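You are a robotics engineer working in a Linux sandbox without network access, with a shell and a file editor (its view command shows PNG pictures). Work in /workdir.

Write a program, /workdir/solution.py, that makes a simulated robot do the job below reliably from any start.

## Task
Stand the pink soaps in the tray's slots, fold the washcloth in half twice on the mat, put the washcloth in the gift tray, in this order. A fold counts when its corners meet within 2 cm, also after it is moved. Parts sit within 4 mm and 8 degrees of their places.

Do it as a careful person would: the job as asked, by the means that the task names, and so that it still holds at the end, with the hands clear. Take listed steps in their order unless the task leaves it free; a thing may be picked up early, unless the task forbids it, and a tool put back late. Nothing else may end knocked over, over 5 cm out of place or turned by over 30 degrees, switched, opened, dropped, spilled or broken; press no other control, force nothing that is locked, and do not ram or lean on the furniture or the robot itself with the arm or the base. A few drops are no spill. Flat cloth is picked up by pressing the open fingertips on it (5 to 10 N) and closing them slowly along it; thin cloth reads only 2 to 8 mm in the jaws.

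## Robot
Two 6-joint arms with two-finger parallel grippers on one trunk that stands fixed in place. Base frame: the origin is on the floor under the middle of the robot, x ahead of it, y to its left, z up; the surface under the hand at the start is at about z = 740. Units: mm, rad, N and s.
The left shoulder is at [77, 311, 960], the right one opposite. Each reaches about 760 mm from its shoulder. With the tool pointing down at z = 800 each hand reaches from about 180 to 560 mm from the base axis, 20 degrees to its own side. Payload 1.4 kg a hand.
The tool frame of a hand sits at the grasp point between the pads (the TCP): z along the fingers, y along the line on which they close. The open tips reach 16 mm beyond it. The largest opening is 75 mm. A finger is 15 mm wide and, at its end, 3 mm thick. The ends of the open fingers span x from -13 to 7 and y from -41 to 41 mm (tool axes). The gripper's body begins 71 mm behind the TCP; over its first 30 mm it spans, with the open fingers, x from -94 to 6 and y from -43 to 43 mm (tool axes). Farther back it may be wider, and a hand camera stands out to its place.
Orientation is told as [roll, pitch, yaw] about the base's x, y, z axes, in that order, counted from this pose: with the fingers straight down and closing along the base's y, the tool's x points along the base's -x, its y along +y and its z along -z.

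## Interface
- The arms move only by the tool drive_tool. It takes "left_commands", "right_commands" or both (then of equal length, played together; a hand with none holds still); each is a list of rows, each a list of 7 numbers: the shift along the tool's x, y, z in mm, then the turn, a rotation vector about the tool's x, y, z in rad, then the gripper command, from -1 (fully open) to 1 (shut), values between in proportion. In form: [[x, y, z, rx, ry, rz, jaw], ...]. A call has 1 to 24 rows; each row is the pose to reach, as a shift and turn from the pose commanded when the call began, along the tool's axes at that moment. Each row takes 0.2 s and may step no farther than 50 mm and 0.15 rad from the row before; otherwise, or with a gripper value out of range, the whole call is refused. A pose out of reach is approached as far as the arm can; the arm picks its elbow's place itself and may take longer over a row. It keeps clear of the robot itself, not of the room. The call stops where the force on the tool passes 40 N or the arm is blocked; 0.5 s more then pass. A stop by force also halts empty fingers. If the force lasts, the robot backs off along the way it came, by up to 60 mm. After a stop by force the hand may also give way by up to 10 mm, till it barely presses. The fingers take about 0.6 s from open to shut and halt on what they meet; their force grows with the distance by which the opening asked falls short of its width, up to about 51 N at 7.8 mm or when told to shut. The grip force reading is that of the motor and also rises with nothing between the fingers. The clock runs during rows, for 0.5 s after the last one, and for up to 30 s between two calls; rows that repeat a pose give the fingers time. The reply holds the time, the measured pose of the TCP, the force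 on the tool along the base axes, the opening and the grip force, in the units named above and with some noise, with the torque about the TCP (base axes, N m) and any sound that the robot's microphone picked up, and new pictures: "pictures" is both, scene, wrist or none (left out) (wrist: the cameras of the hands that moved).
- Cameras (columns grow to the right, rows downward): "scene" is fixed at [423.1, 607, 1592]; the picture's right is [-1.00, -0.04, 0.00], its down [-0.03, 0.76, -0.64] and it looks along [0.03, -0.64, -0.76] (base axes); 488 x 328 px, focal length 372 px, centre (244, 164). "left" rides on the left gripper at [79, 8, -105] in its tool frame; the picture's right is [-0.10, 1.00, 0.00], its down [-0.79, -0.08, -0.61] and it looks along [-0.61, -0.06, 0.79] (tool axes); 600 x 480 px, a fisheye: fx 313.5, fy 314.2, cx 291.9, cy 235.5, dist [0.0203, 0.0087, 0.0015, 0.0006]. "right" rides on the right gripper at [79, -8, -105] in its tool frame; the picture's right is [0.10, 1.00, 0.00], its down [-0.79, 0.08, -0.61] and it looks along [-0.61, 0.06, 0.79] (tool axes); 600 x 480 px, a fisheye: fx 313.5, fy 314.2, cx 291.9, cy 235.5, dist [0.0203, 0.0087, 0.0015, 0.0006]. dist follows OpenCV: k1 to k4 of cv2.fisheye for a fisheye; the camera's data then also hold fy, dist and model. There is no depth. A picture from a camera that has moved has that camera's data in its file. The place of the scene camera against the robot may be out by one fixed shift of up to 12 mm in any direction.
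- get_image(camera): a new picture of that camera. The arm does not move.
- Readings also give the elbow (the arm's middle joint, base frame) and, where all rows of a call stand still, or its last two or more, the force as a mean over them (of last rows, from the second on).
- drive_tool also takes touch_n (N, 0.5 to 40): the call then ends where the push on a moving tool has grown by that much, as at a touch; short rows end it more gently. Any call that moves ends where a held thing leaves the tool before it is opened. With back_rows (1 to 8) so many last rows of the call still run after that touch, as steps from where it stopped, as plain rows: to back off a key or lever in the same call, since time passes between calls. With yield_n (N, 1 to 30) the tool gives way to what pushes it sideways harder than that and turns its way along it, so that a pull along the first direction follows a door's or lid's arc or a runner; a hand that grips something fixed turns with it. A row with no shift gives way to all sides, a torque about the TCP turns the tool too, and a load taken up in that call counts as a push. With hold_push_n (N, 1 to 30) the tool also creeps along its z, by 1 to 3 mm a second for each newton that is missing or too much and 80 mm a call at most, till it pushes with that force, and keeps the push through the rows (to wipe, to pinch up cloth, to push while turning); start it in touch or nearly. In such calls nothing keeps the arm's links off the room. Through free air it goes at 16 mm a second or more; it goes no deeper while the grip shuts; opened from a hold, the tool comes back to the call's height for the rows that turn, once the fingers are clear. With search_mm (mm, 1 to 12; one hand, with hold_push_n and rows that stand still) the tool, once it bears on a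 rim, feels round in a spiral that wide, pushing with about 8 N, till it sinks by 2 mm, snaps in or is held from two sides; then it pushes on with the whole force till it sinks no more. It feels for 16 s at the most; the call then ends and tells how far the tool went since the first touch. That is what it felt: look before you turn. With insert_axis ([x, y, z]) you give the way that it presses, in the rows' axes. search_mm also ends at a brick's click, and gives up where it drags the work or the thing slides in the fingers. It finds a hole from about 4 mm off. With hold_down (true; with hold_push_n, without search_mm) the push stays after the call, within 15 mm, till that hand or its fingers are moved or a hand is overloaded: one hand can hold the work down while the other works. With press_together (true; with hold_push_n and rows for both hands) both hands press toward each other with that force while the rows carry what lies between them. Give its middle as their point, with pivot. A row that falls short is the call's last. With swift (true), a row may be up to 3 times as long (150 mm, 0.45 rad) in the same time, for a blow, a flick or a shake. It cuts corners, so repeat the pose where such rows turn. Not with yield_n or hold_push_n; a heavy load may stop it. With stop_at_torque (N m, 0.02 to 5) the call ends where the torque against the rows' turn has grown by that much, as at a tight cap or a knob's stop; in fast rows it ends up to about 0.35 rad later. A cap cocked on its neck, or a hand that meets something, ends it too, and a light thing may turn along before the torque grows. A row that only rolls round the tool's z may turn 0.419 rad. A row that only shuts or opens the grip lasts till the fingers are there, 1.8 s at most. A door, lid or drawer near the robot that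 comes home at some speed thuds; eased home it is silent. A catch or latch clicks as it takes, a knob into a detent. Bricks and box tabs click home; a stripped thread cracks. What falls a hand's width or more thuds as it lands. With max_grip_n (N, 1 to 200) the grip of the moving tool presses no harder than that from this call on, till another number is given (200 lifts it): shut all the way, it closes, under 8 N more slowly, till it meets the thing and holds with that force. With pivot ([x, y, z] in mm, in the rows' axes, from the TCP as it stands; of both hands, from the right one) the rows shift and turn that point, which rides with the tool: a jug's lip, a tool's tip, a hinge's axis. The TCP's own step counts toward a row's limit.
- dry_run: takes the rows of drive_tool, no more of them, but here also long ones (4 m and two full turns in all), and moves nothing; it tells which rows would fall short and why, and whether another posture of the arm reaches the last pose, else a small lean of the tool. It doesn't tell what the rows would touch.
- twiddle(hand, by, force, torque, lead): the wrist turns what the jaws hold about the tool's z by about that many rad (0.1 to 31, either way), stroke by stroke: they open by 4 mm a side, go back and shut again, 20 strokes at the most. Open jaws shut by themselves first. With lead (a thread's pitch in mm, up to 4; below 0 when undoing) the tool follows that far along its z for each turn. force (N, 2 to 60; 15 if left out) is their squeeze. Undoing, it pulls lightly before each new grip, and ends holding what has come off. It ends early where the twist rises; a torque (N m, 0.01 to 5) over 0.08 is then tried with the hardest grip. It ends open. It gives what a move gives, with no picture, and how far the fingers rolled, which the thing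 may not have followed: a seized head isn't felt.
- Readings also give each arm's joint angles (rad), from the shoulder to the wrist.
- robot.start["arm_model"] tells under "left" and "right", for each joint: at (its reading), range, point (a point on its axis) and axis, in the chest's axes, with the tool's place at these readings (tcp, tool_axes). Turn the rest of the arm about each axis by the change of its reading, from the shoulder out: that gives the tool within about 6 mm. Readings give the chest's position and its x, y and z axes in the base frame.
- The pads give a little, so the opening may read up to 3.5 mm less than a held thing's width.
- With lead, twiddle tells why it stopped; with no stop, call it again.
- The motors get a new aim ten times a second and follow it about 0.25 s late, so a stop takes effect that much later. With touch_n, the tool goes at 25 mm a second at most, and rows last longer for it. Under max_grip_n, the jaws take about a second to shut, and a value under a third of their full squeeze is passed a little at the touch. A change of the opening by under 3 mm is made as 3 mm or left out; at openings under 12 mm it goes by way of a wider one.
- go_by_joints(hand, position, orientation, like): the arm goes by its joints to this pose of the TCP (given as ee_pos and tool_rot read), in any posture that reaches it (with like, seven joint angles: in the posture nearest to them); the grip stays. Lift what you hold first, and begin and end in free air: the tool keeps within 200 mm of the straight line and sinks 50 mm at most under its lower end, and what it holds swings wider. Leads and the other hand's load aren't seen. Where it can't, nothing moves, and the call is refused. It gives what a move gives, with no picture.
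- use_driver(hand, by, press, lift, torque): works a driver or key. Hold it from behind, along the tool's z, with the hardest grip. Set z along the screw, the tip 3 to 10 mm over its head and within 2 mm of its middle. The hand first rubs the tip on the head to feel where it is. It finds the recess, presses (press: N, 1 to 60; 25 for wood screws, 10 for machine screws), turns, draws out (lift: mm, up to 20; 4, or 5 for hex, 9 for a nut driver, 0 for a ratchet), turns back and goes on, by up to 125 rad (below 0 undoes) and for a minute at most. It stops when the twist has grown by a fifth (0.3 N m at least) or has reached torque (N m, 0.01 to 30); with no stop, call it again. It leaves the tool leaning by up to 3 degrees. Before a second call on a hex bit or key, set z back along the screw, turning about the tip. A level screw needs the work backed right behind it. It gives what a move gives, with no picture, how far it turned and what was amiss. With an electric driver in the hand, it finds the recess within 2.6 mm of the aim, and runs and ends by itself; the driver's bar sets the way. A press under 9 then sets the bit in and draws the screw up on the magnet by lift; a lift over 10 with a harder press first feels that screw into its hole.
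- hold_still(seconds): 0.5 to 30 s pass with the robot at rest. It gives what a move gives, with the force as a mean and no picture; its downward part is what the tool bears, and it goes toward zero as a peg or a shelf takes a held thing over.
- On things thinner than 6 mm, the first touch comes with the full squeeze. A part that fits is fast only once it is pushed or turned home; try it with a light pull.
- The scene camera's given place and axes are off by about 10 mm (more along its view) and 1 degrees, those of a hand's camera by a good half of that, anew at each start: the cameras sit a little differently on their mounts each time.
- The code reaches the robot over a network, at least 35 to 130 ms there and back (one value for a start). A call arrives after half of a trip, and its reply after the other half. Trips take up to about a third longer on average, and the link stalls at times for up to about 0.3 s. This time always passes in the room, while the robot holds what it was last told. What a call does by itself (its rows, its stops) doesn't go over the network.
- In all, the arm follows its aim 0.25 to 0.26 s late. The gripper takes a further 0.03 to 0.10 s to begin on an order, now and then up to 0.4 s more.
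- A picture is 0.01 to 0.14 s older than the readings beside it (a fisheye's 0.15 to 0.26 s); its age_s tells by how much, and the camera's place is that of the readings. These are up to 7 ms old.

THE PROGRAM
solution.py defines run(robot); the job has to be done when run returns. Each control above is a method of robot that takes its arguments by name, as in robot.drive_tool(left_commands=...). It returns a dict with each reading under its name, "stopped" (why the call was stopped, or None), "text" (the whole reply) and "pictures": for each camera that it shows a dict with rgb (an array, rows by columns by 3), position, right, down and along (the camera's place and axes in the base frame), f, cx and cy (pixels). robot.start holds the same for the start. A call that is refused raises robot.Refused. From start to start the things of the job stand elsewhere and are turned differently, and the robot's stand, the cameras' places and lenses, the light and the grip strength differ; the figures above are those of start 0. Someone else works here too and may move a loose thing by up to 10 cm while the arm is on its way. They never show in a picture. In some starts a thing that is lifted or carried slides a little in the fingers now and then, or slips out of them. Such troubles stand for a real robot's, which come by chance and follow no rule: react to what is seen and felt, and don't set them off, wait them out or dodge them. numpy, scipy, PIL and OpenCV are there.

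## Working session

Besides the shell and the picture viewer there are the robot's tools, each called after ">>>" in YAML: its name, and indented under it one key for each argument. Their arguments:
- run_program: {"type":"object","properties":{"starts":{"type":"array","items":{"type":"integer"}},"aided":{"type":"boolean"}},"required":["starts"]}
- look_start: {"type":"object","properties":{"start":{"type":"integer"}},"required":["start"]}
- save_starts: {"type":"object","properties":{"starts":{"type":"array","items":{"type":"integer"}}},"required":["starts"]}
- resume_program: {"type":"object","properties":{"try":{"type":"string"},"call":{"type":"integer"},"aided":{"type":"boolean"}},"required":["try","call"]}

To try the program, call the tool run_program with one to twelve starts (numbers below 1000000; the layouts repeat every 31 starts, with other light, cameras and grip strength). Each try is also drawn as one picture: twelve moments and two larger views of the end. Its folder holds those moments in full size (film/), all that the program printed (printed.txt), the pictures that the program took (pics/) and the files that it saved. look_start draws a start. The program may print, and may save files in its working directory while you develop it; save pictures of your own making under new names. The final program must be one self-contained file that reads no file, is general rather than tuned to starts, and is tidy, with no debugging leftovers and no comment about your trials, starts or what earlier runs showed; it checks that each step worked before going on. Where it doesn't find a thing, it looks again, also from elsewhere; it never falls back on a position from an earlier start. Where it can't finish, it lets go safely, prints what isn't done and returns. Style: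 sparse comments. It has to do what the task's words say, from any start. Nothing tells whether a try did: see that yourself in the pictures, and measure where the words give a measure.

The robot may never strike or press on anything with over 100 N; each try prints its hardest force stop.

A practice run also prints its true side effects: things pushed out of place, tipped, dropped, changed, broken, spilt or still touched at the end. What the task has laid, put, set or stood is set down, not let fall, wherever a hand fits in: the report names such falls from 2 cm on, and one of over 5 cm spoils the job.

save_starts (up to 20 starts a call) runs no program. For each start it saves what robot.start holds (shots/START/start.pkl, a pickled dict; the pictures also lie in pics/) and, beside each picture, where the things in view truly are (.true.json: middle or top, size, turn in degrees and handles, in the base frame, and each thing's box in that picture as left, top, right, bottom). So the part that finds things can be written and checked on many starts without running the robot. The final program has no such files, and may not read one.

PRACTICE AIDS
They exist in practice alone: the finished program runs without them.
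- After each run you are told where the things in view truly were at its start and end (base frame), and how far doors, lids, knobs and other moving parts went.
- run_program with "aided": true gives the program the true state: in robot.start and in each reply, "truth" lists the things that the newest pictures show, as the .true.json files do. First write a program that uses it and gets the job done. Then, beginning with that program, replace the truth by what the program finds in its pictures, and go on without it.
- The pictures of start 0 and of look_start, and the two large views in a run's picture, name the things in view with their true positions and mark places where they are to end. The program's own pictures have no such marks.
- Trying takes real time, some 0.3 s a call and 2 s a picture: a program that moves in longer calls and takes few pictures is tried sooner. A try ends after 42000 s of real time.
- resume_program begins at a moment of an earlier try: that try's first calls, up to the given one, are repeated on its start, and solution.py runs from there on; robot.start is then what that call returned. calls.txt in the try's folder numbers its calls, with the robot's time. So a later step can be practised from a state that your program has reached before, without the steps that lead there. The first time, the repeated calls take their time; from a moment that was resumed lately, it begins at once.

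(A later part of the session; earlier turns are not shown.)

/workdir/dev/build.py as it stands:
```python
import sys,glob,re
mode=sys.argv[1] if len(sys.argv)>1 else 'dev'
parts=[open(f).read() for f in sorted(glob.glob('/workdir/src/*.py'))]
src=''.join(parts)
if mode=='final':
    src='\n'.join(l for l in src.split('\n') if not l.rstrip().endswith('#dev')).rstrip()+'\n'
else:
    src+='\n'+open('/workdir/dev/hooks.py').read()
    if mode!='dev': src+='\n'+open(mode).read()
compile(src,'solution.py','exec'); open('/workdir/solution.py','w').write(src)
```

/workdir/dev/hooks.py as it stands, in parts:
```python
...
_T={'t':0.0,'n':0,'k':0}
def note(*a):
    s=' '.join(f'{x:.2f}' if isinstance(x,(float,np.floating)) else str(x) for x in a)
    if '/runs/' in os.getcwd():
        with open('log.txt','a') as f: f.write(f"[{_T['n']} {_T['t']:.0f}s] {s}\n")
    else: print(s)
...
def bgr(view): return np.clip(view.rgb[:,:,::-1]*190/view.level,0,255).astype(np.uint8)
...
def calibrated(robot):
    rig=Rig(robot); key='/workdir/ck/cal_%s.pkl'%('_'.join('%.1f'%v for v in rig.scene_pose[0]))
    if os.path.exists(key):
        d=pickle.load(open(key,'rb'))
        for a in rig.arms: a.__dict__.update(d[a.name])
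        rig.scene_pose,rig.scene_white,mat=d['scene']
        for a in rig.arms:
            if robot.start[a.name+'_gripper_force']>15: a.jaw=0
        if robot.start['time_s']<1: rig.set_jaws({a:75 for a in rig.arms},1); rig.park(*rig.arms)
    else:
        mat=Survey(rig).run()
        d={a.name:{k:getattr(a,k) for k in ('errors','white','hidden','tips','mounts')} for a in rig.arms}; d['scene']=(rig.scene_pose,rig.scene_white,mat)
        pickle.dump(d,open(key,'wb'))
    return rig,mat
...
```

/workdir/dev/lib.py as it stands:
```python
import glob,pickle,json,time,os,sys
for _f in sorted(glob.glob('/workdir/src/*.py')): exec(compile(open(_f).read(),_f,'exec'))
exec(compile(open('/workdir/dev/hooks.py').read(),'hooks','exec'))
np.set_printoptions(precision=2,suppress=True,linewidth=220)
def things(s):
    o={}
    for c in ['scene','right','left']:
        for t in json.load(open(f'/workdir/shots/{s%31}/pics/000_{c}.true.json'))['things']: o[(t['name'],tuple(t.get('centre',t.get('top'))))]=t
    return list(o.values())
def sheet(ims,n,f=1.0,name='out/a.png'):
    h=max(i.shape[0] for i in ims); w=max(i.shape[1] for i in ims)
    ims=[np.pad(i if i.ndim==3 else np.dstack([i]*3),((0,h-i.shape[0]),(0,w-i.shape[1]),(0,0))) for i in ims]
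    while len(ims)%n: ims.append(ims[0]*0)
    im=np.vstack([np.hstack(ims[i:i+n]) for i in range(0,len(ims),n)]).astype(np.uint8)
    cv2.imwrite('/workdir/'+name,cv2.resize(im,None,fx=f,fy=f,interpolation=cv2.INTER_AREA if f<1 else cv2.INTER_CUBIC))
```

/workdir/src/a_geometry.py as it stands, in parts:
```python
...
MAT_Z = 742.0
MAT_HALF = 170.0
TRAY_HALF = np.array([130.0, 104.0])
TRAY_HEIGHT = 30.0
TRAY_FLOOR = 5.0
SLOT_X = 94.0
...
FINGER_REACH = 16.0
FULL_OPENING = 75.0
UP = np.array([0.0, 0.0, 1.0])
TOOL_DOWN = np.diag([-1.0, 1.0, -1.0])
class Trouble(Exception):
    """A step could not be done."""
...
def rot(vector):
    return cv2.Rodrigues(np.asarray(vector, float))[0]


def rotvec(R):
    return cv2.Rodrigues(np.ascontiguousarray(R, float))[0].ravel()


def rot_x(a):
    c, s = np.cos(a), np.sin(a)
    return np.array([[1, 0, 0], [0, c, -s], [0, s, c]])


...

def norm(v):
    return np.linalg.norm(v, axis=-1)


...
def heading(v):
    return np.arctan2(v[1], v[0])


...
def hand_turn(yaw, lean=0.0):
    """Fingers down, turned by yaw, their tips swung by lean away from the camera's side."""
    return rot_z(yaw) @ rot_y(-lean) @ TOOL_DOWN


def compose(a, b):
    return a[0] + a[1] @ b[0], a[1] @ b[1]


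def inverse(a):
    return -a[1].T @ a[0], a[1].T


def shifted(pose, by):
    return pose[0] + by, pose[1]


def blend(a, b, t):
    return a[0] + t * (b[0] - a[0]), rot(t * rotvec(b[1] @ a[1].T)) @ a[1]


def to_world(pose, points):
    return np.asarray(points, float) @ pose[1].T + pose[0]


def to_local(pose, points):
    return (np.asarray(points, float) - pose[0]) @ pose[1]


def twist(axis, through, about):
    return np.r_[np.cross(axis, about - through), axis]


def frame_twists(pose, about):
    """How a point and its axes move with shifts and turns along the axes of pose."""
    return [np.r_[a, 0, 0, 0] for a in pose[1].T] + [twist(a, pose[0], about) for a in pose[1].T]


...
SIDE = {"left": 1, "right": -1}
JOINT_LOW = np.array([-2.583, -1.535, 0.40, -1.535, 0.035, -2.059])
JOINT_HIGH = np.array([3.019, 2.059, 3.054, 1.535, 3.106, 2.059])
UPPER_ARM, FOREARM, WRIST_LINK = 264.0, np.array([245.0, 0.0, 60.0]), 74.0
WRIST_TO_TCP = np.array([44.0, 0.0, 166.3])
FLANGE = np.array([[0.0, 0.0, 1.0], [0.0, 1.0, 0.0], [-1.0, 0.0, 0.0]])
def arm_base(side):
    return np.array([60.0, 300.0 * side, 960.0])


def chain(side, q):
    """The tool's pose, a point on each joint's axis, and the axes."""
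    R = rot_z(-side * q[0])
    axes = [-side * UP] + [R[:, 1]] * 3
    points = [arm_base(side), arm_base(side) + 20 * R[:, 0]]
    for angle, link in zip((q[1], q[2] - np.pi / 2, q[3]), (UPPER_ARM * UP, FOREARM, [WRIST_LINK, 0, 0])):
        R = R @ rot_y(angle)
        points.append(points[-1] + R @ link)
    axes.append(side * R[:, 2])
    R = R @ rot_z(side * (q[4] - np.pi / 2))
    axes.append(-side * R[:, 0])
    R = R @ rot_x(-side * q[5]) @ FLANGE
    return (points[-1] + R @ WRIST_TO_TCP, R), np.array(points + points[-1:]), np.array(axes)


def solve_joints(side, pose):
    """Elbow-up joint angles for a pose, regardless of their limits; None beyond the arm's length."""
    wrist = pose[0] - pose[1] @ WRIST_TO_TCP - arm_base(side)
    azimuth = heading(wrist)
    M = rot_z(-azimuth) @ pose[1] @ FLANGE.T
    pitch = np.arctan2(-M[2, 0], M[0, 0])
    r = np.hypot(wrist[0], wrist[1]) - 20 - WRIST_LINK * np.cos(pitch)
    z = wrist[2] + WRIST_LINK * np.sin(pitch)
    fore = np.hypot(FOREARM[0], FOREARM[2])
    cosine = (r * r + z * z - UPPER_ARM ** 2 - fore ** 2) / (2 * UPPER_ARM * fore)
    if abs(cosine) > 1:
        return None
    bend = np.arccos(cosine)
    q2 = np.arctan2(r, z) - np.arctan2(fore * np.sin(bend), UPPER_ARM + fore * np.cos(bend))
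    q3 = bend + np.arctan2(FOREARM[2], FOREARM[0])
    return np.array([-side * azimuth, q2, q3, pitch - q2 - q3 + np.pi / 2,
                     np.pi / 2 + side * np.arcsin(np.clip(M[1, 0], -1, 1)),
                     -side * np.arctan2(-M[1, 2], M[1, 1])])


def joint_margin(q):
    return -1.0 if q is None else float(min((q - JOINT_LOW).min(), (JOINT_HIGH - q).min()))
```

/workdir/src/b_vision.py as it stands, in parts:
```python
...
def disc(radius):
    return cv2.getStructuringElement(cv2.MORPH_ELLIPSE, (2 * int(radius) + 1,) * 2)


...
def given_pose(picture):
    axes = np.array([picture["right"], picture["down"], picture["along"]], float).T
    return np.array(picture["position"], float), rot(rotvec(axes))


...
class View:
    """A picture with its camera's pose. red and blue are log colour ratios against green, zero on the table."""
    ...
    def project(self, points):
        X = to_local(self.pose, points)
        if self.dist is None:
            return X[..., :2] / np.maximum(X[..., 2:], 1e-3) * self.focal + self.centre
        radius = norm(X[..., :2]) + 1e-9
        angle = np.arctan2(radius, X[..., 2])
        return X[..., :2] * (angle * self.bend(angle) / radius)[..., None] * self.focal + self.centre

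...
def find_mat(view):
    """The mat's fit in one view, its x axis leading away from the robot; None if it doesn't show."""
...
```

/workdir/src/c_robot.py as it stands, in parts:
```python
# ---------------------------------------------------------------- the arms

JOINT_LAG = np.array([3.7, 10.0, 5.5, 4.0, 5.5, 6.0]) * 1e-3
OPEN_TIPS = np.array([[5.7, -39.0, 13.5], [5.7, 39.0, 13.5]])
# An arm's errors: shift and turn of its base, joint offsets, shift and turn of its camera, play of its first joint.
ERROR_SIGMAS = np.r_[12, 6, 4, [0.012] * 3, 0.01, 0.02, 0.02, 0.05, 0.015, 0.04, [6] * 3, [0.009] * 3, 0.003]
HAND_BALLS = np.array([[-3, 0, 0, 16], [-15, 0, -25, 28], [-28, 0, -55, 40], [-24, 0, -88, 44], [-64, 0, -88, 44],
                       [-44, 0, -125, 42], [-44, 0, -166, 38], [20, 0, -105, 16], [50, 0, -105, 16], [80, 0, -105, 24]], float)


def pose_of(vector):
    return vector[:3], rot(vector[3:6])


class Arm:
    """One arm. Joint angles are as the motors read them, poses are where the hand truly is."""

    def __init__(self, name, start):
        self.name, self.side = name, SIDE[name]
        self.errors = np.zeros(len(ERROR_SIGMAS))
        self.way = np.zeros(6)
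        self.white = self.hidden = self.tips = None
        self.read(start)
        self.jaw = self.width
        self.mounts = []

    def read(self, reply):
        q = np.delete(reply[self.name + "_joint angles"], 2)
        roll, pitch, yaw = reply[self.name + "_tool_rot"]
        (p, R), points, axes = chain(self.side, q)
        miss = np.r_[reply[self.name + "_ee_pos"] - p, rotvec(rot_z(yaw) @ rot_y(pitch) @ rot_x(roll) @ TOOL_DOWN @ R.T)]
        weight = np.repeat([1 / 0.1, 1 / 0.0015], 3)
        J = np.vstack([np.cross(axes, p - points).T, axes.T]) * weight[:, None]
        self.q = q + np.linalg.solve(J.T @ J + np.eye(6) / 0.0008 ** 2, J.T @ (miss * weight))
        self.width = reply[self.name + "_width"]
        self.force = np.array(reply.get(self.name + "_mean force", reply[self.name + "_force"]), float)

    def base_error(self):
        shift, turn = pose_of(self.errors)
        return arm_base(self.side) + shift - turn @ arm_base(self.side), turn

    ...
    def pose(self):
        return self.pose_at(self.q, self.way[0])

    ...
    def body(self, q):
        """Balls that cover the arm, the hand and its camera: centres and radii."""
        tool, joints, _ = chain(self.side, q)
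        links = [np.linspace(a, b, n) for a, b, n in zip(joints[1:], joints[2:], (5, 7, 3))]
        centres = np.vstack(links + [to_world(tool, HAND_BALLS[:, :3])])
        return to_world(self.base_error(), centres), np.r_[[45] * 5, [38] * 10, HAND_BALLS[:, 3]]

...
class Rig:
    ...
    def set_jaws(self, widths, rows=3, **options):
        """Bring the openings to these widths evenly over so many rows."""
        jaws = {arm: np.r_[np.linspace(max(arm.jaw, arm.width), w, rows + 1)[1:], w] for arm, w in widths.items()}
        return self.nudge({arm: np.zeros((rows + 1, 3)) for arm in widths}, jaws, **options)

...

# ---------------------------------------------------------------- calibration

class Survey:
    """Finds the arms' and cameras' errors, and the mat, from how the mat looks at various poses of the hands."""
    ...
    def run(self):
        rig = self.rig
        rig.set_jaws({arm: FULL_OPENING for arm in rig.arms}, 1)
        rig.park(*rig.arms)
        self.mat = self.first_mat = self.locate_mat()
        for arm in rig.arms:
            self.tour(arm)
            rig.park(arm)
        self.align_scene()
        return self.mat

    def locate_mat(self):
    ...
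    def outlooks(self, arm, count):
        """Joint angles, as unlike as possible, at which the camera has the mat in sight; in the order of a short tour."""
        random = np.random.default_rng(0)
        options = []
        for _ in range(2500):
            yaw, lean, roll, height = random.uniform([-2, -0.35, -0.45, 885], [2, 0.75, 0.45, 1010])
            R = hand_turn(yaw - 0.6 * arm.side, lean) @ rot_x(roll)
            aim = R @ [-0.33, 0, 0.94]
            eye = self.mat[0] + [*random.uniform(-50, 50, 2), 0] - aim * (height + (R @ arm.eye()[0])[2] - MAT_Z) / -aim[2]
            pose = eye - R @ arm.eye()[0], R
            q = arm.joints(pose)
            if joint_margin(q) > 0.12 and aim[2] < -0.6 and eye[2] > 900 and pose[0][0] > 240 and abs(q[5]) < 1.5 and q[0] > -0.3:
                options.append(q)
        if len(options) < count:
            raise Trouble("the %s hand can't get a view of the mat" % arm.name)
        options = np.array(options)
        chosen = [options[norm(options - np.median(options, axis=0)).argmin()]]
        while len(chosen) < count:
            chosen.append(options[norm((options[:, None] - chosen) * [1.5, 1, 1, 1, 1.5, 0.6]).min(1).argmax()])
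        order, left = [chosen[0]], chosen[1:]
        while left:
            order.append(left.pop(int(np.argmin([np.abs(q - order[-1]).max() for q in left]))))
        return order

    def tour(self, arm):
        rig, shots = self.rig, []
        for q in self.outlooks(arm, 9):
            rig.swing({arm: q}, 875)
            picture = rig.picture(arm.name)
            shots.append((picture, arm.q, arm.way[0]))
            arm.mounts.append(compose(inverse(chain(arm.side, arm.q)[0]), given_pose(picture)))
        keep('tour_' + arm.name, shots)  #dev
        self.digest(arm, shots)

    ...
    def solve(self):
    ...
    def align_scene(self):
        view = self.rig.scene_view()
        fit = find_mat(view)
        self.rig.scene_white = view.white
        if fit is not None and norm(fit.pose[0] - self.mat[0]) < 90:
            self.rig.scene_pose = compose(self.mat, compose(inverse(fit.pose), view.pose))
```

View /workdir/out/a.png

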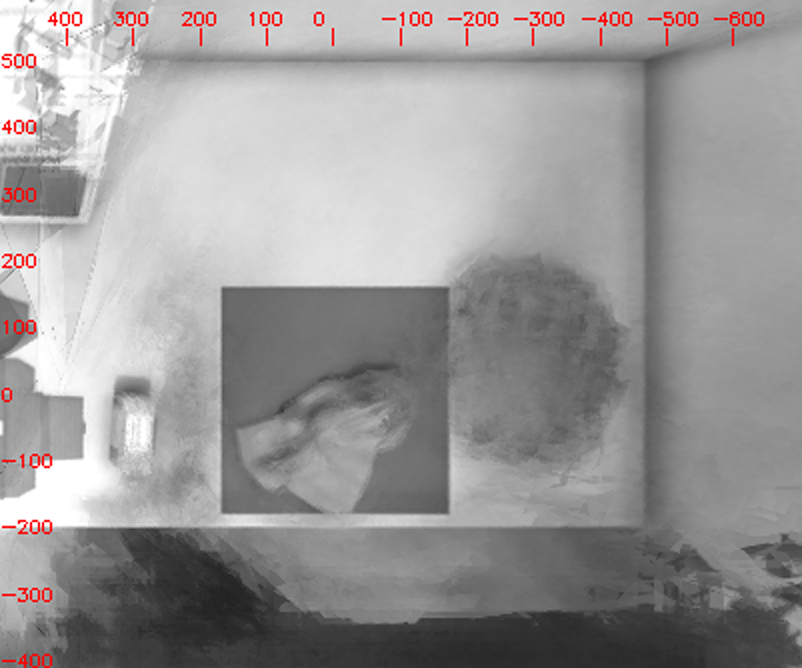

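```bash
cd /workdir
mkdir -p old; cp src/*.py old/
python3 - <<'EOF'
s=open('/workdir/src/a_geometry.py').read()
a=s.index('def rot_x(a):'); b=s.index('def norm(v):')
s=s[:a]+'''def rot_about(axis, angle):
    R = np.zeros(np.shape(angle) + (3, 3))
    i, j = (axis + 1) % 3, (axis + 2) % 3
    R[..., axis, axis] = 1
    R[..., i, i] = R[..., j, j] = np.cos(angle)
    R[..., i, j], R[..., j, i] = -np.sin(angle), np.sin(angle)
    return R


def rot_x(angle):
    return rot_about(0, angle)


def rot_y(angle):
    return rot_about(1, angle)


def rot_z(angle):
    return rot_about(2, angle)


def turned(R, v):
    return (R @ np.asarray(v, float)[..., None])[..., 0]


'''+s[b:]
s=s.replace("    return np.arctan2(v[1], v[0])","    return np.arctan2(v[..., 1], v[..., 0])")
s=s.replace("    return a[0] + a[1] @ b[0], a[1] @ b[1]","    return a[0] + turned(a[1], b[0]), a[1] @ b[1]")
s=s.replace("    return -a[1].T @ a[0], a[1].T","    back = np.swapaxes(a[1], -1, -2)\n    return -turned(back, a[0]), back")
s=s.replace('''def twist(axis''','''def carried(poses, points):
    """The points at each of many poses."""
    return points @ np.swapaxes(poses[1], -1, -2) + poses[0][..., None, :]


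def box_gap(points, pose, half):
    beyond = np.abs(to_local(pose, points)) - half
    return norm(np.maximum(beyond, 0)) + np.minimum(beyond.max(-1), 0)


def twist(axis''')
a=s.index('def chain(side, q):')
s=s[:a]+'''def chain(side, q):
    """The tool's pose, a point on each joint's axis, and the axes; for one set of joint angles or many."""
    q = np.moveaxis(q, -1, 0)
    R = rot_z(-side * q[0])
    axes = [-side * R[..., 2]] + [R[..., 1]] * 3
    points = [arm_base(side) + reach * R[..., 0] for reach in (0, 20)]
    for angle, link in zip((q[1], q[2] - np.pi / 2, q[3]), (UPPER_ARM * UP, FOREARM, [WRIST_LINK, 0, 0])):
        R = R @ rot_y(angle)
        points.append(points[-1] + R @ link)
    axes.append(side * R[..., 2])
    R = R @ rot_z(side * (q[4] - np.pi / 2))
    axes.append(-side * R[..., 0])
    R = R @ rot_x(-side * q[5]) @ FLANGE
    return (points[-1] + R @ WRIST_TO_TCP, R), np.stack(points + points[-1:], -2), np.stack(axes, -2)


def solve_joints(side, pose):
    """Elbow-up joint angles for one pose or many, regardless of their limits; NaN beyond the arm's length."""
    wrist = pose[0] - pose[1] @ WRIST_TO_TCP - arm_base(side)
    azimuth = heading(wrist)
    M = rot_z(-azimuth) @ pose[1] @ FLANGE.T
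    pitch = np.arctan2(-M[..., 2, 0], M[..., 0, 0])
    r = norm(wrist[..., :2]) - 20 - WRIST_LINK * np.cos(pitch)
    z = wrist[..., 2] + WRIST_LINK * np.sin(pitch)
    fore = norm(FOREARM)
    cosine = (r * r + z * z - UPPER_ARM ** 2 - fore ** 2) / (2 * UPPER_ARM * fore)
    bend = np.arccos(np.where(np.abs(cosine) <= 1, cosine, np.nan))
    q2 = np.arctan2(r, z) - np.arctan2(fore * np.sin(bend), UPPER_ARM + fore * np.cos(bend))
    q3 = bend + np.arctan2(FOREARM[2], FOREARM[0])
    return np.stack([-side * azimuth, q2, q3, pitch - q2 - q3 + np.pi / 2,
                     np.pi / 2 + side * np.arcsin(np.clip(M[..., 1, 0], -1, 1)),
                     -side * np.arctan2(-M[..., 1, 2], M[..., 1, 1])], -1)


def joint_margin(q):
    return np.nan_to_num(np.minimum(q - JOINT_LOW, JOINT_HIGH - q).min(-1), nan=-1.0)

'''
s=s.replace('''MAT_HALF = 170.0
''','''MAT_HALF = 170.0
# The bench in the mat's frame: its front edge, and the walls behind it and on its right.
BENCH_FRONT, BENCH_BACK, BENCH_RIGHT = -190.0, 510.0, -470.0
''')
open('/workdir/src/a_geometry.py','w').write(s)
EOF
cat > dev/t13.py <<'EOF'
exec(open('/workdir/dev/lib.py').read())
out=pickle.load(open(glob.glob('runs/030_start0/k*_id.pkl')[0],'rb'))
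n=[i for i,o in enumerate(out) if o[0]=='init'][1]
print([f for f in os.listdir('ck')])
d=pickle.load(open(sorted(glob.glob('ck/*'))[0],'rb')); st=pickle.load(open('shots/0/start.pkl','rb'))
arm=Arm('right',st); arm.errors=d['right']['errors']; mat=d['scene'][2]
for i in (0,5,7,9):
    q=out[n+i][2]; c,r=arm.body(q); y=to_local(mat,c)[:,1]+470; print(q,(y-r).round(0))
q=np.random.default_rng(0).uniform(JOINT_LOW,JOINT_HIGH,(5,6)); print(np.abs(solve_joints(1,chain(1,q)[0])-q).max(1))
# the robot's plate
for s in (0,14,15):
    st=pickle.load(open(f'shots/{s}/start.pkl','rb')); pic=st['pictures']['scene']; v=View(pic,given_pose(pic))
    im=cv2.resize(bgr(v),None,fx=2,fy=2); im=np.uint8(255*(im/255.)**0.5)
    for z,col in ((893,(0,0,255)),):
        for x in (-100,0,100,150): cv2.polylines(im,[np.int32(2*v.project(np.array([[x,y,z] for y in (-400,400)])))],False,col)
        for y in (-400,-300,0,300,400): cv2.polylines(im,[np.int32(2*v.project(np.array([[x,y,z] for x in (-100,150)])))],False,col)
    globals().setdefault('ims',[]).append(im[:,400:])
sheet(ims,3,0.8)
EOF
python3 dev/t13.py
```

```text
['cal_423.1_607.0_1592.0.pkl']
[-0.41  0.48  1.74  0.83  1.5  -0.3 ] [157. 145. 133. 122. 110. 117. 101.  86.  71.  56.  40.  25.  25.  24.  22.  53.  39.  25.  21.  16.  19.  22.  53.  56.  51.]
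[-0.41  0.52  1.75  0.85  1.51 -0.31] [157. 144. 132. 119. 106. 113.  98.  83.  68.  53.  38.  23.  23.  22.  22.  54.  39.  25.  20.  16.  19.  22.  52.  55.  50.]
[-0.41  0.51  1.73  0.82  1.52 -0.32] [157. 144. 132. 119. 107. 114.  99.  84.  68.  53.  38.  23.  23.  22.  20.  49.  35.  22.  18.  14.  17.  20.  49.  51.  46.]
[-0.41  0.49  1.77  0.83  1.5  -0.32] [157. 145. 132. 120. 108. 115. 100.  85.  70.  54.  39.  24.  24.  23.  22.  55.  41.  26.  21.  18.  20.  22.  53.  55.  50.]
[3.14 0.   3.14 0.   0.  ]
```

View /workdir/out/a.png

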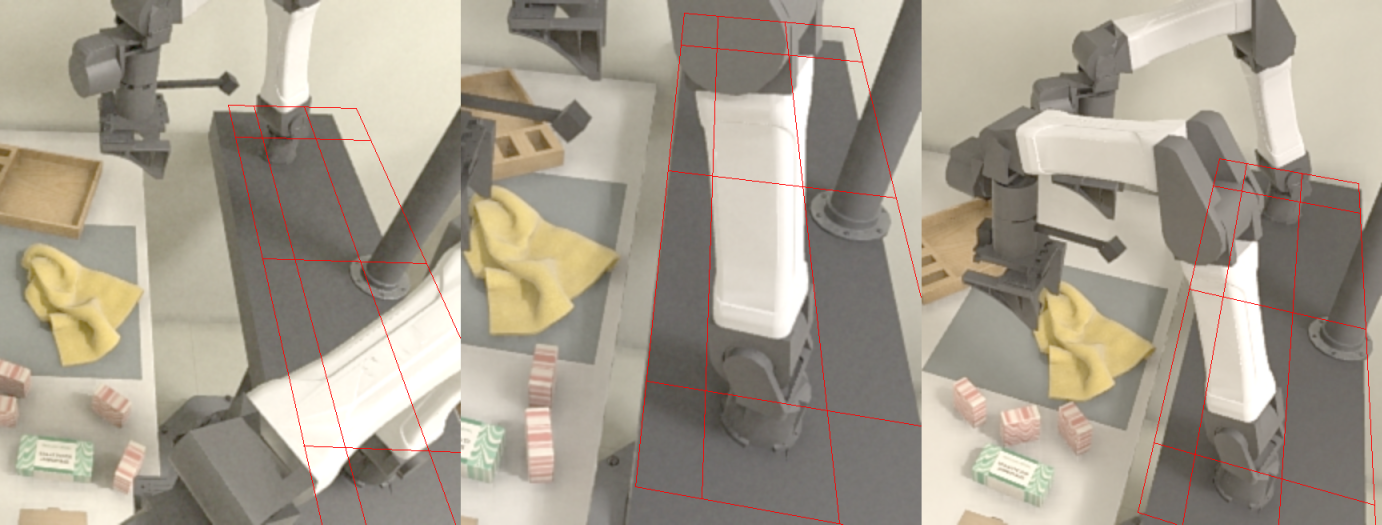

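```bash
cd /workdir; python3 - <<'EOF'
s=open('/workdir/src/c_robot.py').read()
tail=s[s.index('# ---------------------------------------------------------------- calibration'):]
head='''# ---------------------------------------------------------------- the arms

JOINT_LAG = np.array([3.7, 12.0, 5.5, 4.0, 4.5, 5.5]) * 1e-3
JOINT_STIFFNESS = np.array([80, 80, 80, 15, 10, 10]) * 1e3
OPEN_TIPS = np.array([[5.7, -39.0, 13.5], [5.7, 39.0, 13.5]])
FINGERTIP = np.array([0.0, 0.0, FINGER_REACH])
# An arm's errors: shift and turn of its base, joint offsets, shift and turn of its camera, play of its first joint.
ERROR_SIGMAS = np.r_[12, 6, 4, [0.012] * 3, 0.01, 0.02, 0.02, 0.05, 0.015, 0.04, [6] * 3, [0.009] * 3, 0.003]
# A finger's section at its tip and at its root: z, its ends in x, its thickness.
FINGER_SECTIONS = np.array([[FINGER_REACH, -8, 7, 3], [-68, -70, 7, 16]])
HAND_BALLS = np.array([[x, y, -86, 16] for x in (-82, -44, -6) for y in (-34, 0, 34)]
                      + [[-44, 0, -118, 36], [-44, 0, -160, 36]]
                      + [[x, 0, -105, 10] for x in (15, 35, 55)] + [[84, 0, -110, 26]], float)
MOUNTING_PLATE = (np.array([45.0, 0.0, 863.0]), np.eye(3)), np.array([115.0, 385.0, 32.0])


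def pose_of(vector):
    return vector[:3], rot(vector[3:6])


def finger_points(opening, count=8):
    """Points along the edges of the two fingers."""
    z, back, front, thick = np.linspace(*FINGER_SECTIONS, count).T
    return np.array([np.c_[np.concatenate([back, front] * 2), sign * (opening / 2 + np.r_[0 * z, 0 * z, thick, thick]), np.tile(z, 4)]
                     for sign in (-1, 1)])


def jaw_command(width):
    return float(np.clip(1 - 2 * width / FULL_OPENING, -1, 1))


class Arm:
    """One arm. Joint angles are as the motors read them, poses are where the hand truly is.

    The joints are soft, so the command (aim) leads the wanted angles (goal) by what friction holds
    back (way), by a learnt correction (trim) and by what it takes to press on something (push).
    """

    def __init__(self, name, start):
        self.name, self.side = name, SIDE[name]
        self.errors = np.zeros(len(ERROR_SIGMAS))
        self.way = np.zeros(6)
        self.white = self.hidden = self.tips = None
        self.load = np.zeros((0, 3))
        self.mounts = []
        self.read(start)
        self.restart()
        self.jaw = self.width

    def read(self, reply):
        q = np.delete(reply[self.name + "_joint angles"], 2)
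        roll, pitch, yaw = reply[self.name + "_tool_rot"]
        (p, R), points, axes = chain(self.side, q)
        miss = np.r_[reply[self.name + "_ee_pos"] - p, rotvec(rot_z(yaw) @ rot_y(pitch) @ rot_x(roll) @ TOOL_DOWN @ R.T)]
        weight = np.repeat([1 / 0.1, 1 / 0.0015], 3)
        J = np.vstack([np.cross(axes, p - points).T, axes.T]) * weight[:, None]
        self.q = q + np.linalg.solve(J.T @ J + np.eye(6) / 0.0008 ** 2, J.T @ (miss * weight))
        self.width = reply[self.name + "_width"]
        self.force = np.array(reply.get(self.name + "_mean force", reply[self.name + "_force"]), float)

    def restart(self):
        """After a stop the robot's command is where the hand has got to."""
        self.goal, self.aim = self.q, chain(self.side, self.q)[0]
        self.trim, self.push, self.checks = np.zeros(6), np.zeros(3), 0

    def check_aim(self):
        """In free air the readings tell where the command must be."""
        told = chain(self.side, self.q + JOINT_LAG * self.way)[0]
        self.checks = self.checks + 1 if norm(told[0] - self.aim[0]) < 20 else 0
        self.aim = blend(self.aim, told, max(1 / (self.checks + 1), 0.15))

    def base_error(self):
        shift, turn = pose_of(self.errors)
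        return arm_base(self.side) + shift - turn @ arm_base(self.side), turn

    def offsets(self, way):
        return self.errors[6:12] + np.r_[self.errors[18] * way, np.zeros(5)]

    def pose_at(self, q, way=0.0):
        return compose(self.base_error(), chain(self.side, q + self.offsets(way))[0])

    @property
    def pose(self):
        return self.pose_at(self.q, self.way[0])

    @property
    def target(self):
        return self.pose_at(self.goal, self.way[0])

    @property
    def tip(self):
        return to_world(self.pose, FINGERTIP)

    def joints(self, pose, way=0.0):
        return solve_joints(self.side, compose(inverse(self.base_error()), pose)) - self.offsets(way)

    def margin(self, pose):
        return joint_margin(self.joints(pose))

    def body(self, q, opening=None, load=None):
        """Balls that cover the arm, the hand, its camera and its load: centres and radii."""
        tool, joints, axes = chain(self.side, q + self.offsets(0))
        ends = np.moveaxis(joints, -2, 0)
        links = [a + t * (b - a) for a, b, n in zip(ends[1:], ends[2:], (3, 6, 2)) for t in np.linspace(0, 1, n + 1)[1:]]
        links.append(ends[4] + 52 * self.side * axes[..., 4, :])
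        fingers = finger_points(self.width if opening is None else opening).reshape(-1, 3)
        hand = np.vstack([HAND_BALLS[:, :3], fingers, self.load if load is None else load])
        centres = np.concatenate([np.stack(links, -2), carried(tool, hand)], -2)
        radii = np.r_[[45] * 3, [38] * 9, HAND_BALLS[:, 3], np.zeros(len(hand) - len(HAND_BALLS))]
        return to_world(self.base_error(), centres), radii

    def mount(self):
        shifts, turns = zip(*self.mounts)
        return np.mean(shifts, axis=0), rot(np.mean([rotvec(R @ turns[0].T) for R in turns], axis=0)) @ turns[0]

    def eye(self):
        """The camera's pose in the tool's frame."""
        return compose(self.mount(), pose_of(self.errors[12:18]))

    def camera_pose(self, given, q, way):
        on_tool = compose(inverse(chain(self.side, q)[0]), given)
        return compose(self.pose_at(q, way), compose(on_tool, pose_of(self.errors[12:18])))

    def error_twists(self, camera, q, way, about):
        """How a point that rides with the camera moves with each of the arm's errors."""
        _, points, axes = chain(self.side, q + self.offsets(way))
        joints = [twist(a, p, about) for a, p in zip(axes, points)]
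        base = frame_twists((arm_base(self.side), np.eye(3)), about)
        return np.array(base + joints + frame_twists(camera, about) + [way * joints[0]]).T

    def row(self, origin, q, jaw, push):
        """The drive_tool row that leads from origin to these joint angles."""
        self.way = np.clip(self.way + (q - self.goal) / 0.0015, -1, 1)
        self.goal, self.jaw, self.push = q, jaw, push
        tool, points, axes = chain(self.side, q)
        torque = np.cross(axes, to_world(tool, FINGERTIP) - points) @ push
        self.aim = chain(self.side, q + JOINT_LAG * self.way + self.trim + torque / JOINT_STIFFNESS)[0]
        p, R = compose(inverse(origin), self.aim)
        return [*p, *rotvec(R), jaw_command(jaw)]


def pace(paths, step):
    """Resample joint paths of equal length into rows of at most step mm that ease in and out."""
    effort = 1e-6
    for arm, path in paths.items():
        p, R = chain(arm.side, path)[0]
        turn = np.maximum(np.linalg.norm(np.diff(R, axis=0), axis=(1, 2)) / np.sqrt(2), np.abs(np.diff(path, axis=0)).max(1))
        effort = np.maximum(effort, np.maximum(norm(np.diff(p, axis=0)) / step, turn / min(0.11, 0.006 * step)))
    done = np.r_[0, np.cumsum(effort)]
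    speeds = np.ones(int(np.ceil(done[-1] + (1.0 if done[-1] > 0.5 else 0))))
    speeds[[0, -1]] = 0.5
    marks = np.cumsum(speeds) / speeds.sum() * done[-1]
    return {arm: np.array([np.interp(marks, done, joint) for joint in path.T]).T for arm, path in paths.items()}


class Rig:
    """The robot's two arms and three cameras, and what they have to keep clear of."""

    def __init__(self, robot):
        self.robot = robot
        self.left, self.right = self.arms = [Arm(name, robot.start) for name in SIDE]
        self.mat = None
        self.scene_pose = given_pose(self.picture("scene"))
        self.scene_white = None
        for arm in self.arms:
            arm.mounts.append(compose(inverse(chain(arm.side, arm.q)[0]), given_pose(self.picture(arm.name))))

    def other(self, arm):
        return self.left if arm is self.right else self.right

    def room(self, body, boxes=(), floor=MAT_Z):
        """How far a body keeps from the walls, the robot's plate, a level floor and some boxes."""
        centres, radii = body
        gaps = [centres[..., 2] - floor] + [box_gap(centres, *box) for box in (MOUNTING_PLATE, *boxes)]
        if self.mat is not None:
            local = to_local(self.mat, centres)
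            gaps += [local[..., 1] - BENCH_RIGHT, BENCH_BACK - local[..., 0]]
        return (np.min(gaps, axis=0) - radii).min(-1)

    def gap(self, joints):
        """The room between the two arms at these joint angles; an arm that isn't named stays where it is."""
        (a, first), (b, second) = (arm.body(joints.get(arm, arm.q)) for arm in self.arms)
        some = (first > 0) | (np.arange(len(first)) % 8 == 3), (second > 0) | (np.arange(len(second)) % 8 == 3)
        apart = norm(a[..., some[0], None, :] - b[..., None, some[1], :])
        return (apart - np.maximum(first[some[0], None], 8) - np.maximum(second[some[1]], 8)).min((-1, -2))

    def call(self, control, **arguments):
        reply = getattr(self.robot, control)(**arguments)
        _T['n'] += 1; _T['t'] = reply.get('time_s', _T['t']); _T['truth'] = reply.get('truth') or _T.get('truth')  #dev
        if reply['stopped'] or 'reach' in reply['text'] or 'sound' in reply['text'] or 'heard' in reply['text']: note('  !', [l for l in reply['text'].split('\\n') if not l.startswith(('left_', 'right_', 'chest', 'time', 'left joints', 'right joints'))])  #dev
        if "left_ee_pos" in reply:
            for arm in self.arms:
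                arm.read(reply)
        return reply

    def play(self, paths, jaws=None, pushes=None, **options):
        """Play rows of joint angles. Openings and pushes are given for each row, or reached evenly. False if stopped."""
        count = len(next(iter(paths.values())))
        rows = {}
        for arm, path in paths.items():
            jaw, push = (jaws or {}).get(arm, arm.jaw), np.asarray((pushes or {}).get(arm, arm.push), float)
            rows[arm] = list(zip(path, jaw if np.ndim(jaw) else np.linspace(arm.jaw, jaw, count + 1)[1:],
                                 push if push.ndim > 1 else np.linspace(arm.push, push, count + 1)[1:]))
        for part in np.array_split(np.arange(count), np.ceil(count / 24)):
            origins = {arm: arm.aim for arm in paths}
            commands = {arm.name + "_commands": [arm.row(origins[arm], *rows[arm][i]) for i in part] for arm in paths}
            if self.call("drive_tool", **commands, **options)["stopped"]:
                for arm in paths:
                    arm.restart()
                return False
        return True

    def stay(self, arms, rows, jaws=None, pushes=None, **options):
        return self.play({arm: [arm.goal] * rows for arm in arms}, jaws, pushes, **options)

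    def path_through(self, arm, poses):
        """Joint angles along straight lines from the hand's target through some poses."""
        stops = [arm.target] + list(poses)
        dense = [blend(a, b, t) for a, b in zip(stops, stops[1:]) for t in np.linspace(0, 1, 9)[1:]]
        path, way = [arm.goal], arm.way[0]
        for pose in dense:
            way = np.clip(way + (arm.joints(pose, way)[0] - path[-1][0]) / 0.006, -1, 1)
            path.append(arm.joints(pose, way))
        if not joint_margin(np.array(path)).min() > -0.08:
            raise Trouble("a place is out of the %s arm's reach" % arm.name)
        return np.array(path)

    def follow(self, routes, step=25.0, jaws=None, pushes=None, **options):
        """Move the hands in straight lines through lists of poses of equal length."""
        return self.play(pace({arm: self.path_through(arm, poses) for arm, poses in routes.items()}, step), jaws, pushes, **options)

    def settle(self, goals, tolerance=1.5, tries=3):
        """Come down onto poses, again and again from the same side, till the readings agree with them sideways."""
        for attempt in range(tries):
            paths = {}
            for arm, pose in goals.items():
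                if attempt == 0 or self.miss(arm, pose) > tolerance:
                    q = arm.joints(pose, 1.0)
                    lift = arm.joints(shifted(pose, 14 * UP), 1.0) - q
                    back = np.where(np.nan_to_num(lift) > 0, 1, -1) * np.maximum(np.abs(np.nan_to_num(lift)), 0.014) * [0, 1, 1, 1, 1, 1] - [0.008, 0, 0, 0, 0, 0]
                    if attempt:
                        arm.trim = np.clip(arm.trim + (q - arm.q) * (1.0 if attempt == 1 else 0.6), -0.04, 0.04)
                    start = pace({arm: np.array([arm.goal, q + back])}, 25.0)[arm]
                    paths[arm] = list(start) + [q + back * t for t in (1.0, 0.6, 0.25, 0.0)]
            if not paths:
                break
            count = max(map(len, paths.values()))
            self.play({arm: path[:1] * (count - len(path)) + path for arm, path in paths.items()})
            note('   settle', *[(np.r_[arm.pose[0] - pose[0], np.degrees(rotvec(arm.pose[1] @ pose[1].T))]) for arm, pose in goals.items()])  #dev

    def miss(self, arm, pose):
        return max(norm((arm.pose[0] - pose[0])[:2]), 60 * norm(rotvec(arm.pose[1] @ pose[1].T)))

    def swing(self, goals, jaws=None, floor=800.0):
        """Travel by the joints, bending the way till it clears the walls, the other arm and all that is lower than floor."""
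        t = np.linspace(0, 1, 25)[:, None]
        paths = {arm: arm.goal + t * (q - arm.goal) for arm, q in goals.items()}
        bends = np.random.default_rng(0).normal(size=(400, 6)) * np.linspace(0, 0.55, 400)[:, None]
        for arm, straight in paths.items():
            best = -np.inf
            for bend in bends:
                path = straight + np.sin(np.pi * t) * bend
                if joint_margin(path).min() >= min(0.0, joint_margin(straight).min()):
                    rooms = np.array([self.room(arm.body(path), floor=floor), self.gap({**paths, arm: path})])
                    wanted = np.minimum(np.minimum(rooms[:, :1] + 120 * t.T, rooms[:, -1:] + 120 * (1 - t.T)), 35)
                    if (rooms - wanted).min() > best:
                        best, chosen = (rooms - wanted).min(), path
                    if best > -3:
                        break
            if best < -3: note('  swing shortfall', arm.name, best)  #dev
            if best < -25:
                raise Trouble("the %s arm has no free way" % arm.name)
            paths[arm] = chosen
            arm.trim = np.zeros(6)
        if not self.play(pace(paths, 36.0), jaws, {arm: np.zeros(3) for arm in goals}):
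            return False
        for arm in goals:
            arm.check_aim()
        return True

    def rest_joints(self, arm):
        yaw = 0.45 if arm is self.left else -0.1
        return solve_joints(arm.side, (arm_base(arm.side) + rot_z(yaw) @ [215, 0, 50], hand_turn(yaw, 0.15)))

    def park(self, *arms):
        goals = {arm: self.rest_joints(arm) for arm in arms if np.abs(arm.q - self.rest_joints(arm)).max() > 0.1}
        if goals:
            self.swing(goals)

    def picture(self, camera):
        return self.call("get_image", camera=camera)["pictures"][camera]

    def view(self, arm):
        picture = self.picture(arm.name)
        pose = arm.camera_pose(given_pose(picture), arm.q, arm.way[0])
        return View(picture, pose, arm.white, self.hidden_by_fingers(arm, picture))

    def hidden_by_fingers(self, arm, picture):
        if arm.hidden is None:
            return None
        hidden = arm.hidden.astype(np.uint8)
        lens = View(picture, arm.eye(), arm.white)
        hidden[:int(lens.project([0, 0, -68])[1]) - 25] = 0
        for points in finger_points(max(arm.width, 0)):
            cv2.fillConvexPoly(hidden, cv2.convexHull(np.int32(lens.project(points))), 1)
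        return cv2.dilate(hidden, disc(3)) > 0

    def scene_view(self):
        return View(self.picture("scene"), self.scene_pose, self.scene_white)


'''
tail=tail.replace("rig.set_jaws({arm: FULL_OPENING for arm in rig.arms}, 1)","rig.stay(rig.arms, 2, {arm: FULL_OPENING for arm in rig.arms})")
tail=tail.replace("self.mat = self.first_mat = self.locate_mat()","rig.mat = self.mat = self.first_mat = self.locate_mat()")
tail=tail.replace("        self.align_scene()\n        return self.mat","        self.align_scene()\n        rig.mat = self.mat")
tail=tail.replace("and abs(q[5]) < 1.5 and q[0] > -0.3:\n                options.append(q)","and abs(q[5]) < 1.5 and q[0] > -0.3:\n                if self.rig.room(arm.body(q), floor=800) > 45 and self.rig.gap({arm: q}) > 50:\n                    options.append(q)")
tail=tail.replace("rig.swing({arm: q}, 875)","rig.swing({arm: q}, floor=830)")
open('/workdir/src/c_robot.py','w').write(head+tail)
h=open('/workdir/dev/hooks.py').read()
h=h.replace("rig.scene_pose,rig.scene_white,mat=d['scene']","rig.scene_pose,rig.scene_white,mat=d['scene']; rig.mat=mat")
h=h.replace("rig.set_jaws({a:75 for a in rig.arms},1); rig.park(*rig.arms)","rig.stay(rig.arms,2,{a:75 for a in rig.arms}); rig.park(*rig.arms)")
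h=h.replace("mat=Survey(rig).run()","Survey(rig).run(); mat=rig.mat")
open('/workdir/dev/hooks.py','w').write(h)
EOF
cat > dev/t13.py <<'EOF'
exec(open('/workdir/dev/lib.py').read())
ims=[]
for s in (0,15,3):
    st=pickle.load(open(f'shots/{s}/start.pkl','rb')); pic=st['pictures']['scene']; v=View(pic,given_pose(pic))
    fit=find_mat(v); m=[t for t in things(s) if t['name']=='mat'][0]; M=np.array(m['top']),rot_z(np.radians(m['yaw']+90))
    v.pose=compose(M,compose(inverse(fit.pose),v.pose))
    im=cv2.resize(bgr(v),None,fx=3,fy=3,interpolation=cv2.INTER_CUBIC); im=np.uint8(255*(im/255.)**0.5)
    for n in SIDE:
        arm=Arm(n,st); c,r=arm.body(arm.q)
        for p,rr in zip(c,r):
            d=to_local(v.pose,p)[2]
            if d>50: cv2.circle(im,tuple(map(int,3*v.project(p))),int(max(3*rr*v.focal[0]/d,1)),(0,0,255))
    ims.append(im[:600,600:1250])
sheet(ims,3,0.8)
EOF
python3 dev/t13.py
```

```text
(no output)
```

View /workdir/out/a.png

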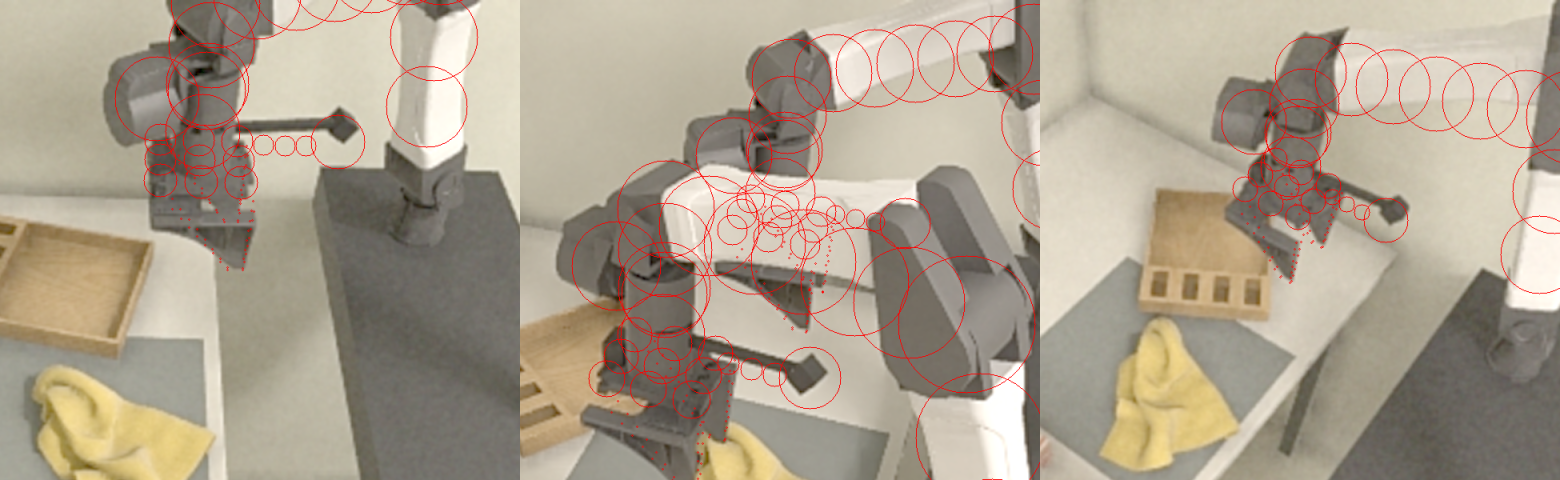

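```bash
cd /workdir; python3 - <<'EOF'
s=open('/workdir/src/c_robot.py').read()
s=s.replace("[[x, y, -86, 16] for x in (-82, -44, -6) for y in (-34, 0, 34)]","[[x, y, -82, 16] for x in (-82, -44, -6) for y in (-38, 0, 38)]")
s=s.replace("[[x, 0, -105, 10] for x in (15, 35, 55)] + [[84, 0, -110, 26]]","[[x, 0, -122, 10] for x in (15, 35, 55)] + [[88, 0, -118, 22]]")
open('/workdir/src/c_robot.py','w').write(s)
EOF
cat > exp/e18.py <<'EOF'
def run(robot):
    rig,mat=calibrated(robot); L,R=rig.arms
    for a,p,yaw,lean in ((R,[600,-130,820],0.3,0.5),(R,[700,-200,820],-0.2,0.95),(R,[430,-300,830],1.2,0.1),(R,[560,-300,830],-0.7,0.4),(L,[600,60,830],-0.9,0.6)):
        pose=np.array(p,float),hand_turn(yaw,lean); note(a.name,p,a.margin(shifted(pose,[0,0,40])))
        if a is L: rig.park(R)
        rig.swing({a:a.joints(shifted(pose,[0,0,40]))}); note('swung',a.pose[0]-a.target[0])
        rig.settle({a:pose},0.0,5)
        for z in (-6,-12,-18,-24):
            rig.follow({a:[shifted(pose,[0,0,z])]}); note('  down',z,np.r_[a.pose[0]-a.target[0],np.degrees(rotvec(a.pose[1]@pose[1].T))])
    rig.park(L)
    for a,p,yaw,lean in ((R,[600,-130,742],0.3,0.5),(R,[520,-150,742],0.3,0.15)):
        Rr=hand_turn(yaw,lean); pose=(np.array(p,float)-Rr@FINGERTIP+[0,0,7*np.sin(lean)],Rr)
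        rig.swing({a:a.joints(shifted(pose,[0,0,70]))}); rig.follow({a:[pose]})
        for f in (0,3,6,9,12,6,0):
            rig.stay([a],3,pushes={a:[[0,0,-f]]*3}); note('  press',f,np.r_[a.pose[0]-a.target[0],np.degrees(rotvec(a.pose[1]@pose[1].T))],a.force)
        rig.follow({a:[shifted(pose,[0,0,70])]})
EOF
python3 dev/build.py exp/e18.py; python3 - <<'EOF'
exec(open('/workdir/dev/lib.py').read())
st=pickle.load(open('shots/0/start.pkl','rb'))
class Rb:
    start=st
    def get_image(s,camera): return {'stopped':None,'text':'','pictures':st['pictures']}
    def drive_tool(s,**k):
        for v in k.values():
            v=np.array(v); d=np.diff(np.vstack([np.zeros(7),v]),axis=0); assert norm(d[:,:3]).max()<50 and norm(d[:,3:6]).max()<0.15 and len(v)<=24,(d)
        return {'stopped':None,'text':''}
Arm.check_aim=lambda s:setattr(s,'q',s.goal)
_p=Rig.play
def play(s,paths,*a,**k):
    r=_p(s,paths,*a,**k)
    for arm in paths: arm.q=arm.goal
    return r
Rig.play=play
exec(open('exp/e18.py').read()); note=lambda *a:None; t=time.time(); run(Rb()); print(time.time()-t)
EOF
```

```text
0.368804931640625
```

```bash
cd /workdir; cat > dev/mock.py <<'EOF'
# python3 dev/mock.py exp/x.py [start]: runs an experiment against a kinematic dummy (pictures = those of the start) to catch crashes
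exec(open('/workdir/dev/lib.py').read())
S=int(sys.argv[2]) if len(sys.argv)>2 else 0
st=pickle.load(open(f'/workdir/shots/{S}/start.pkl','rb'))
class Rb:
    start=st; rows=0
    def get_image(s,camera): return {'stopped':None,'text':'','pictures':st['pictures'],'truth':things(S)}
    def hold_still(s,**k): return {'stopped':None,'text':''}
    def drive_tool(s,**k):
        for n,v in k.items():
            if not n.endswith('commands'): continue
            v=np.array(v); d=np.diff(np.vstack([np.zeros(7),v]),axis=0); assert norm(d[:,:3]).max()<50 and norm(d[:,3:6]).max()<0.15 and len(v)<=24,(d)
        Rb.rows+=len(v)+2.5
        return {'stopped':None,'text':'','left_gripper_force':50,'right_gripper_force':50}
_p=Rig.play
def play(s,paths,*a,**k):
    r=_p(s,paths,*a,**k)
    for arm in paths: arm.q=arm.goal; arm.width=max(arm.jaw,5)
    return r
Rig.play=play
exec(open(sys.argv[1]).read())
if '-v' not in sys.argv: note=lambda *a:None
t=time.time(); run(Rb()); print('ok',time.time()-t,'sim s',Rb.rows*0.2)
EOF
```

```text
(no output)
```

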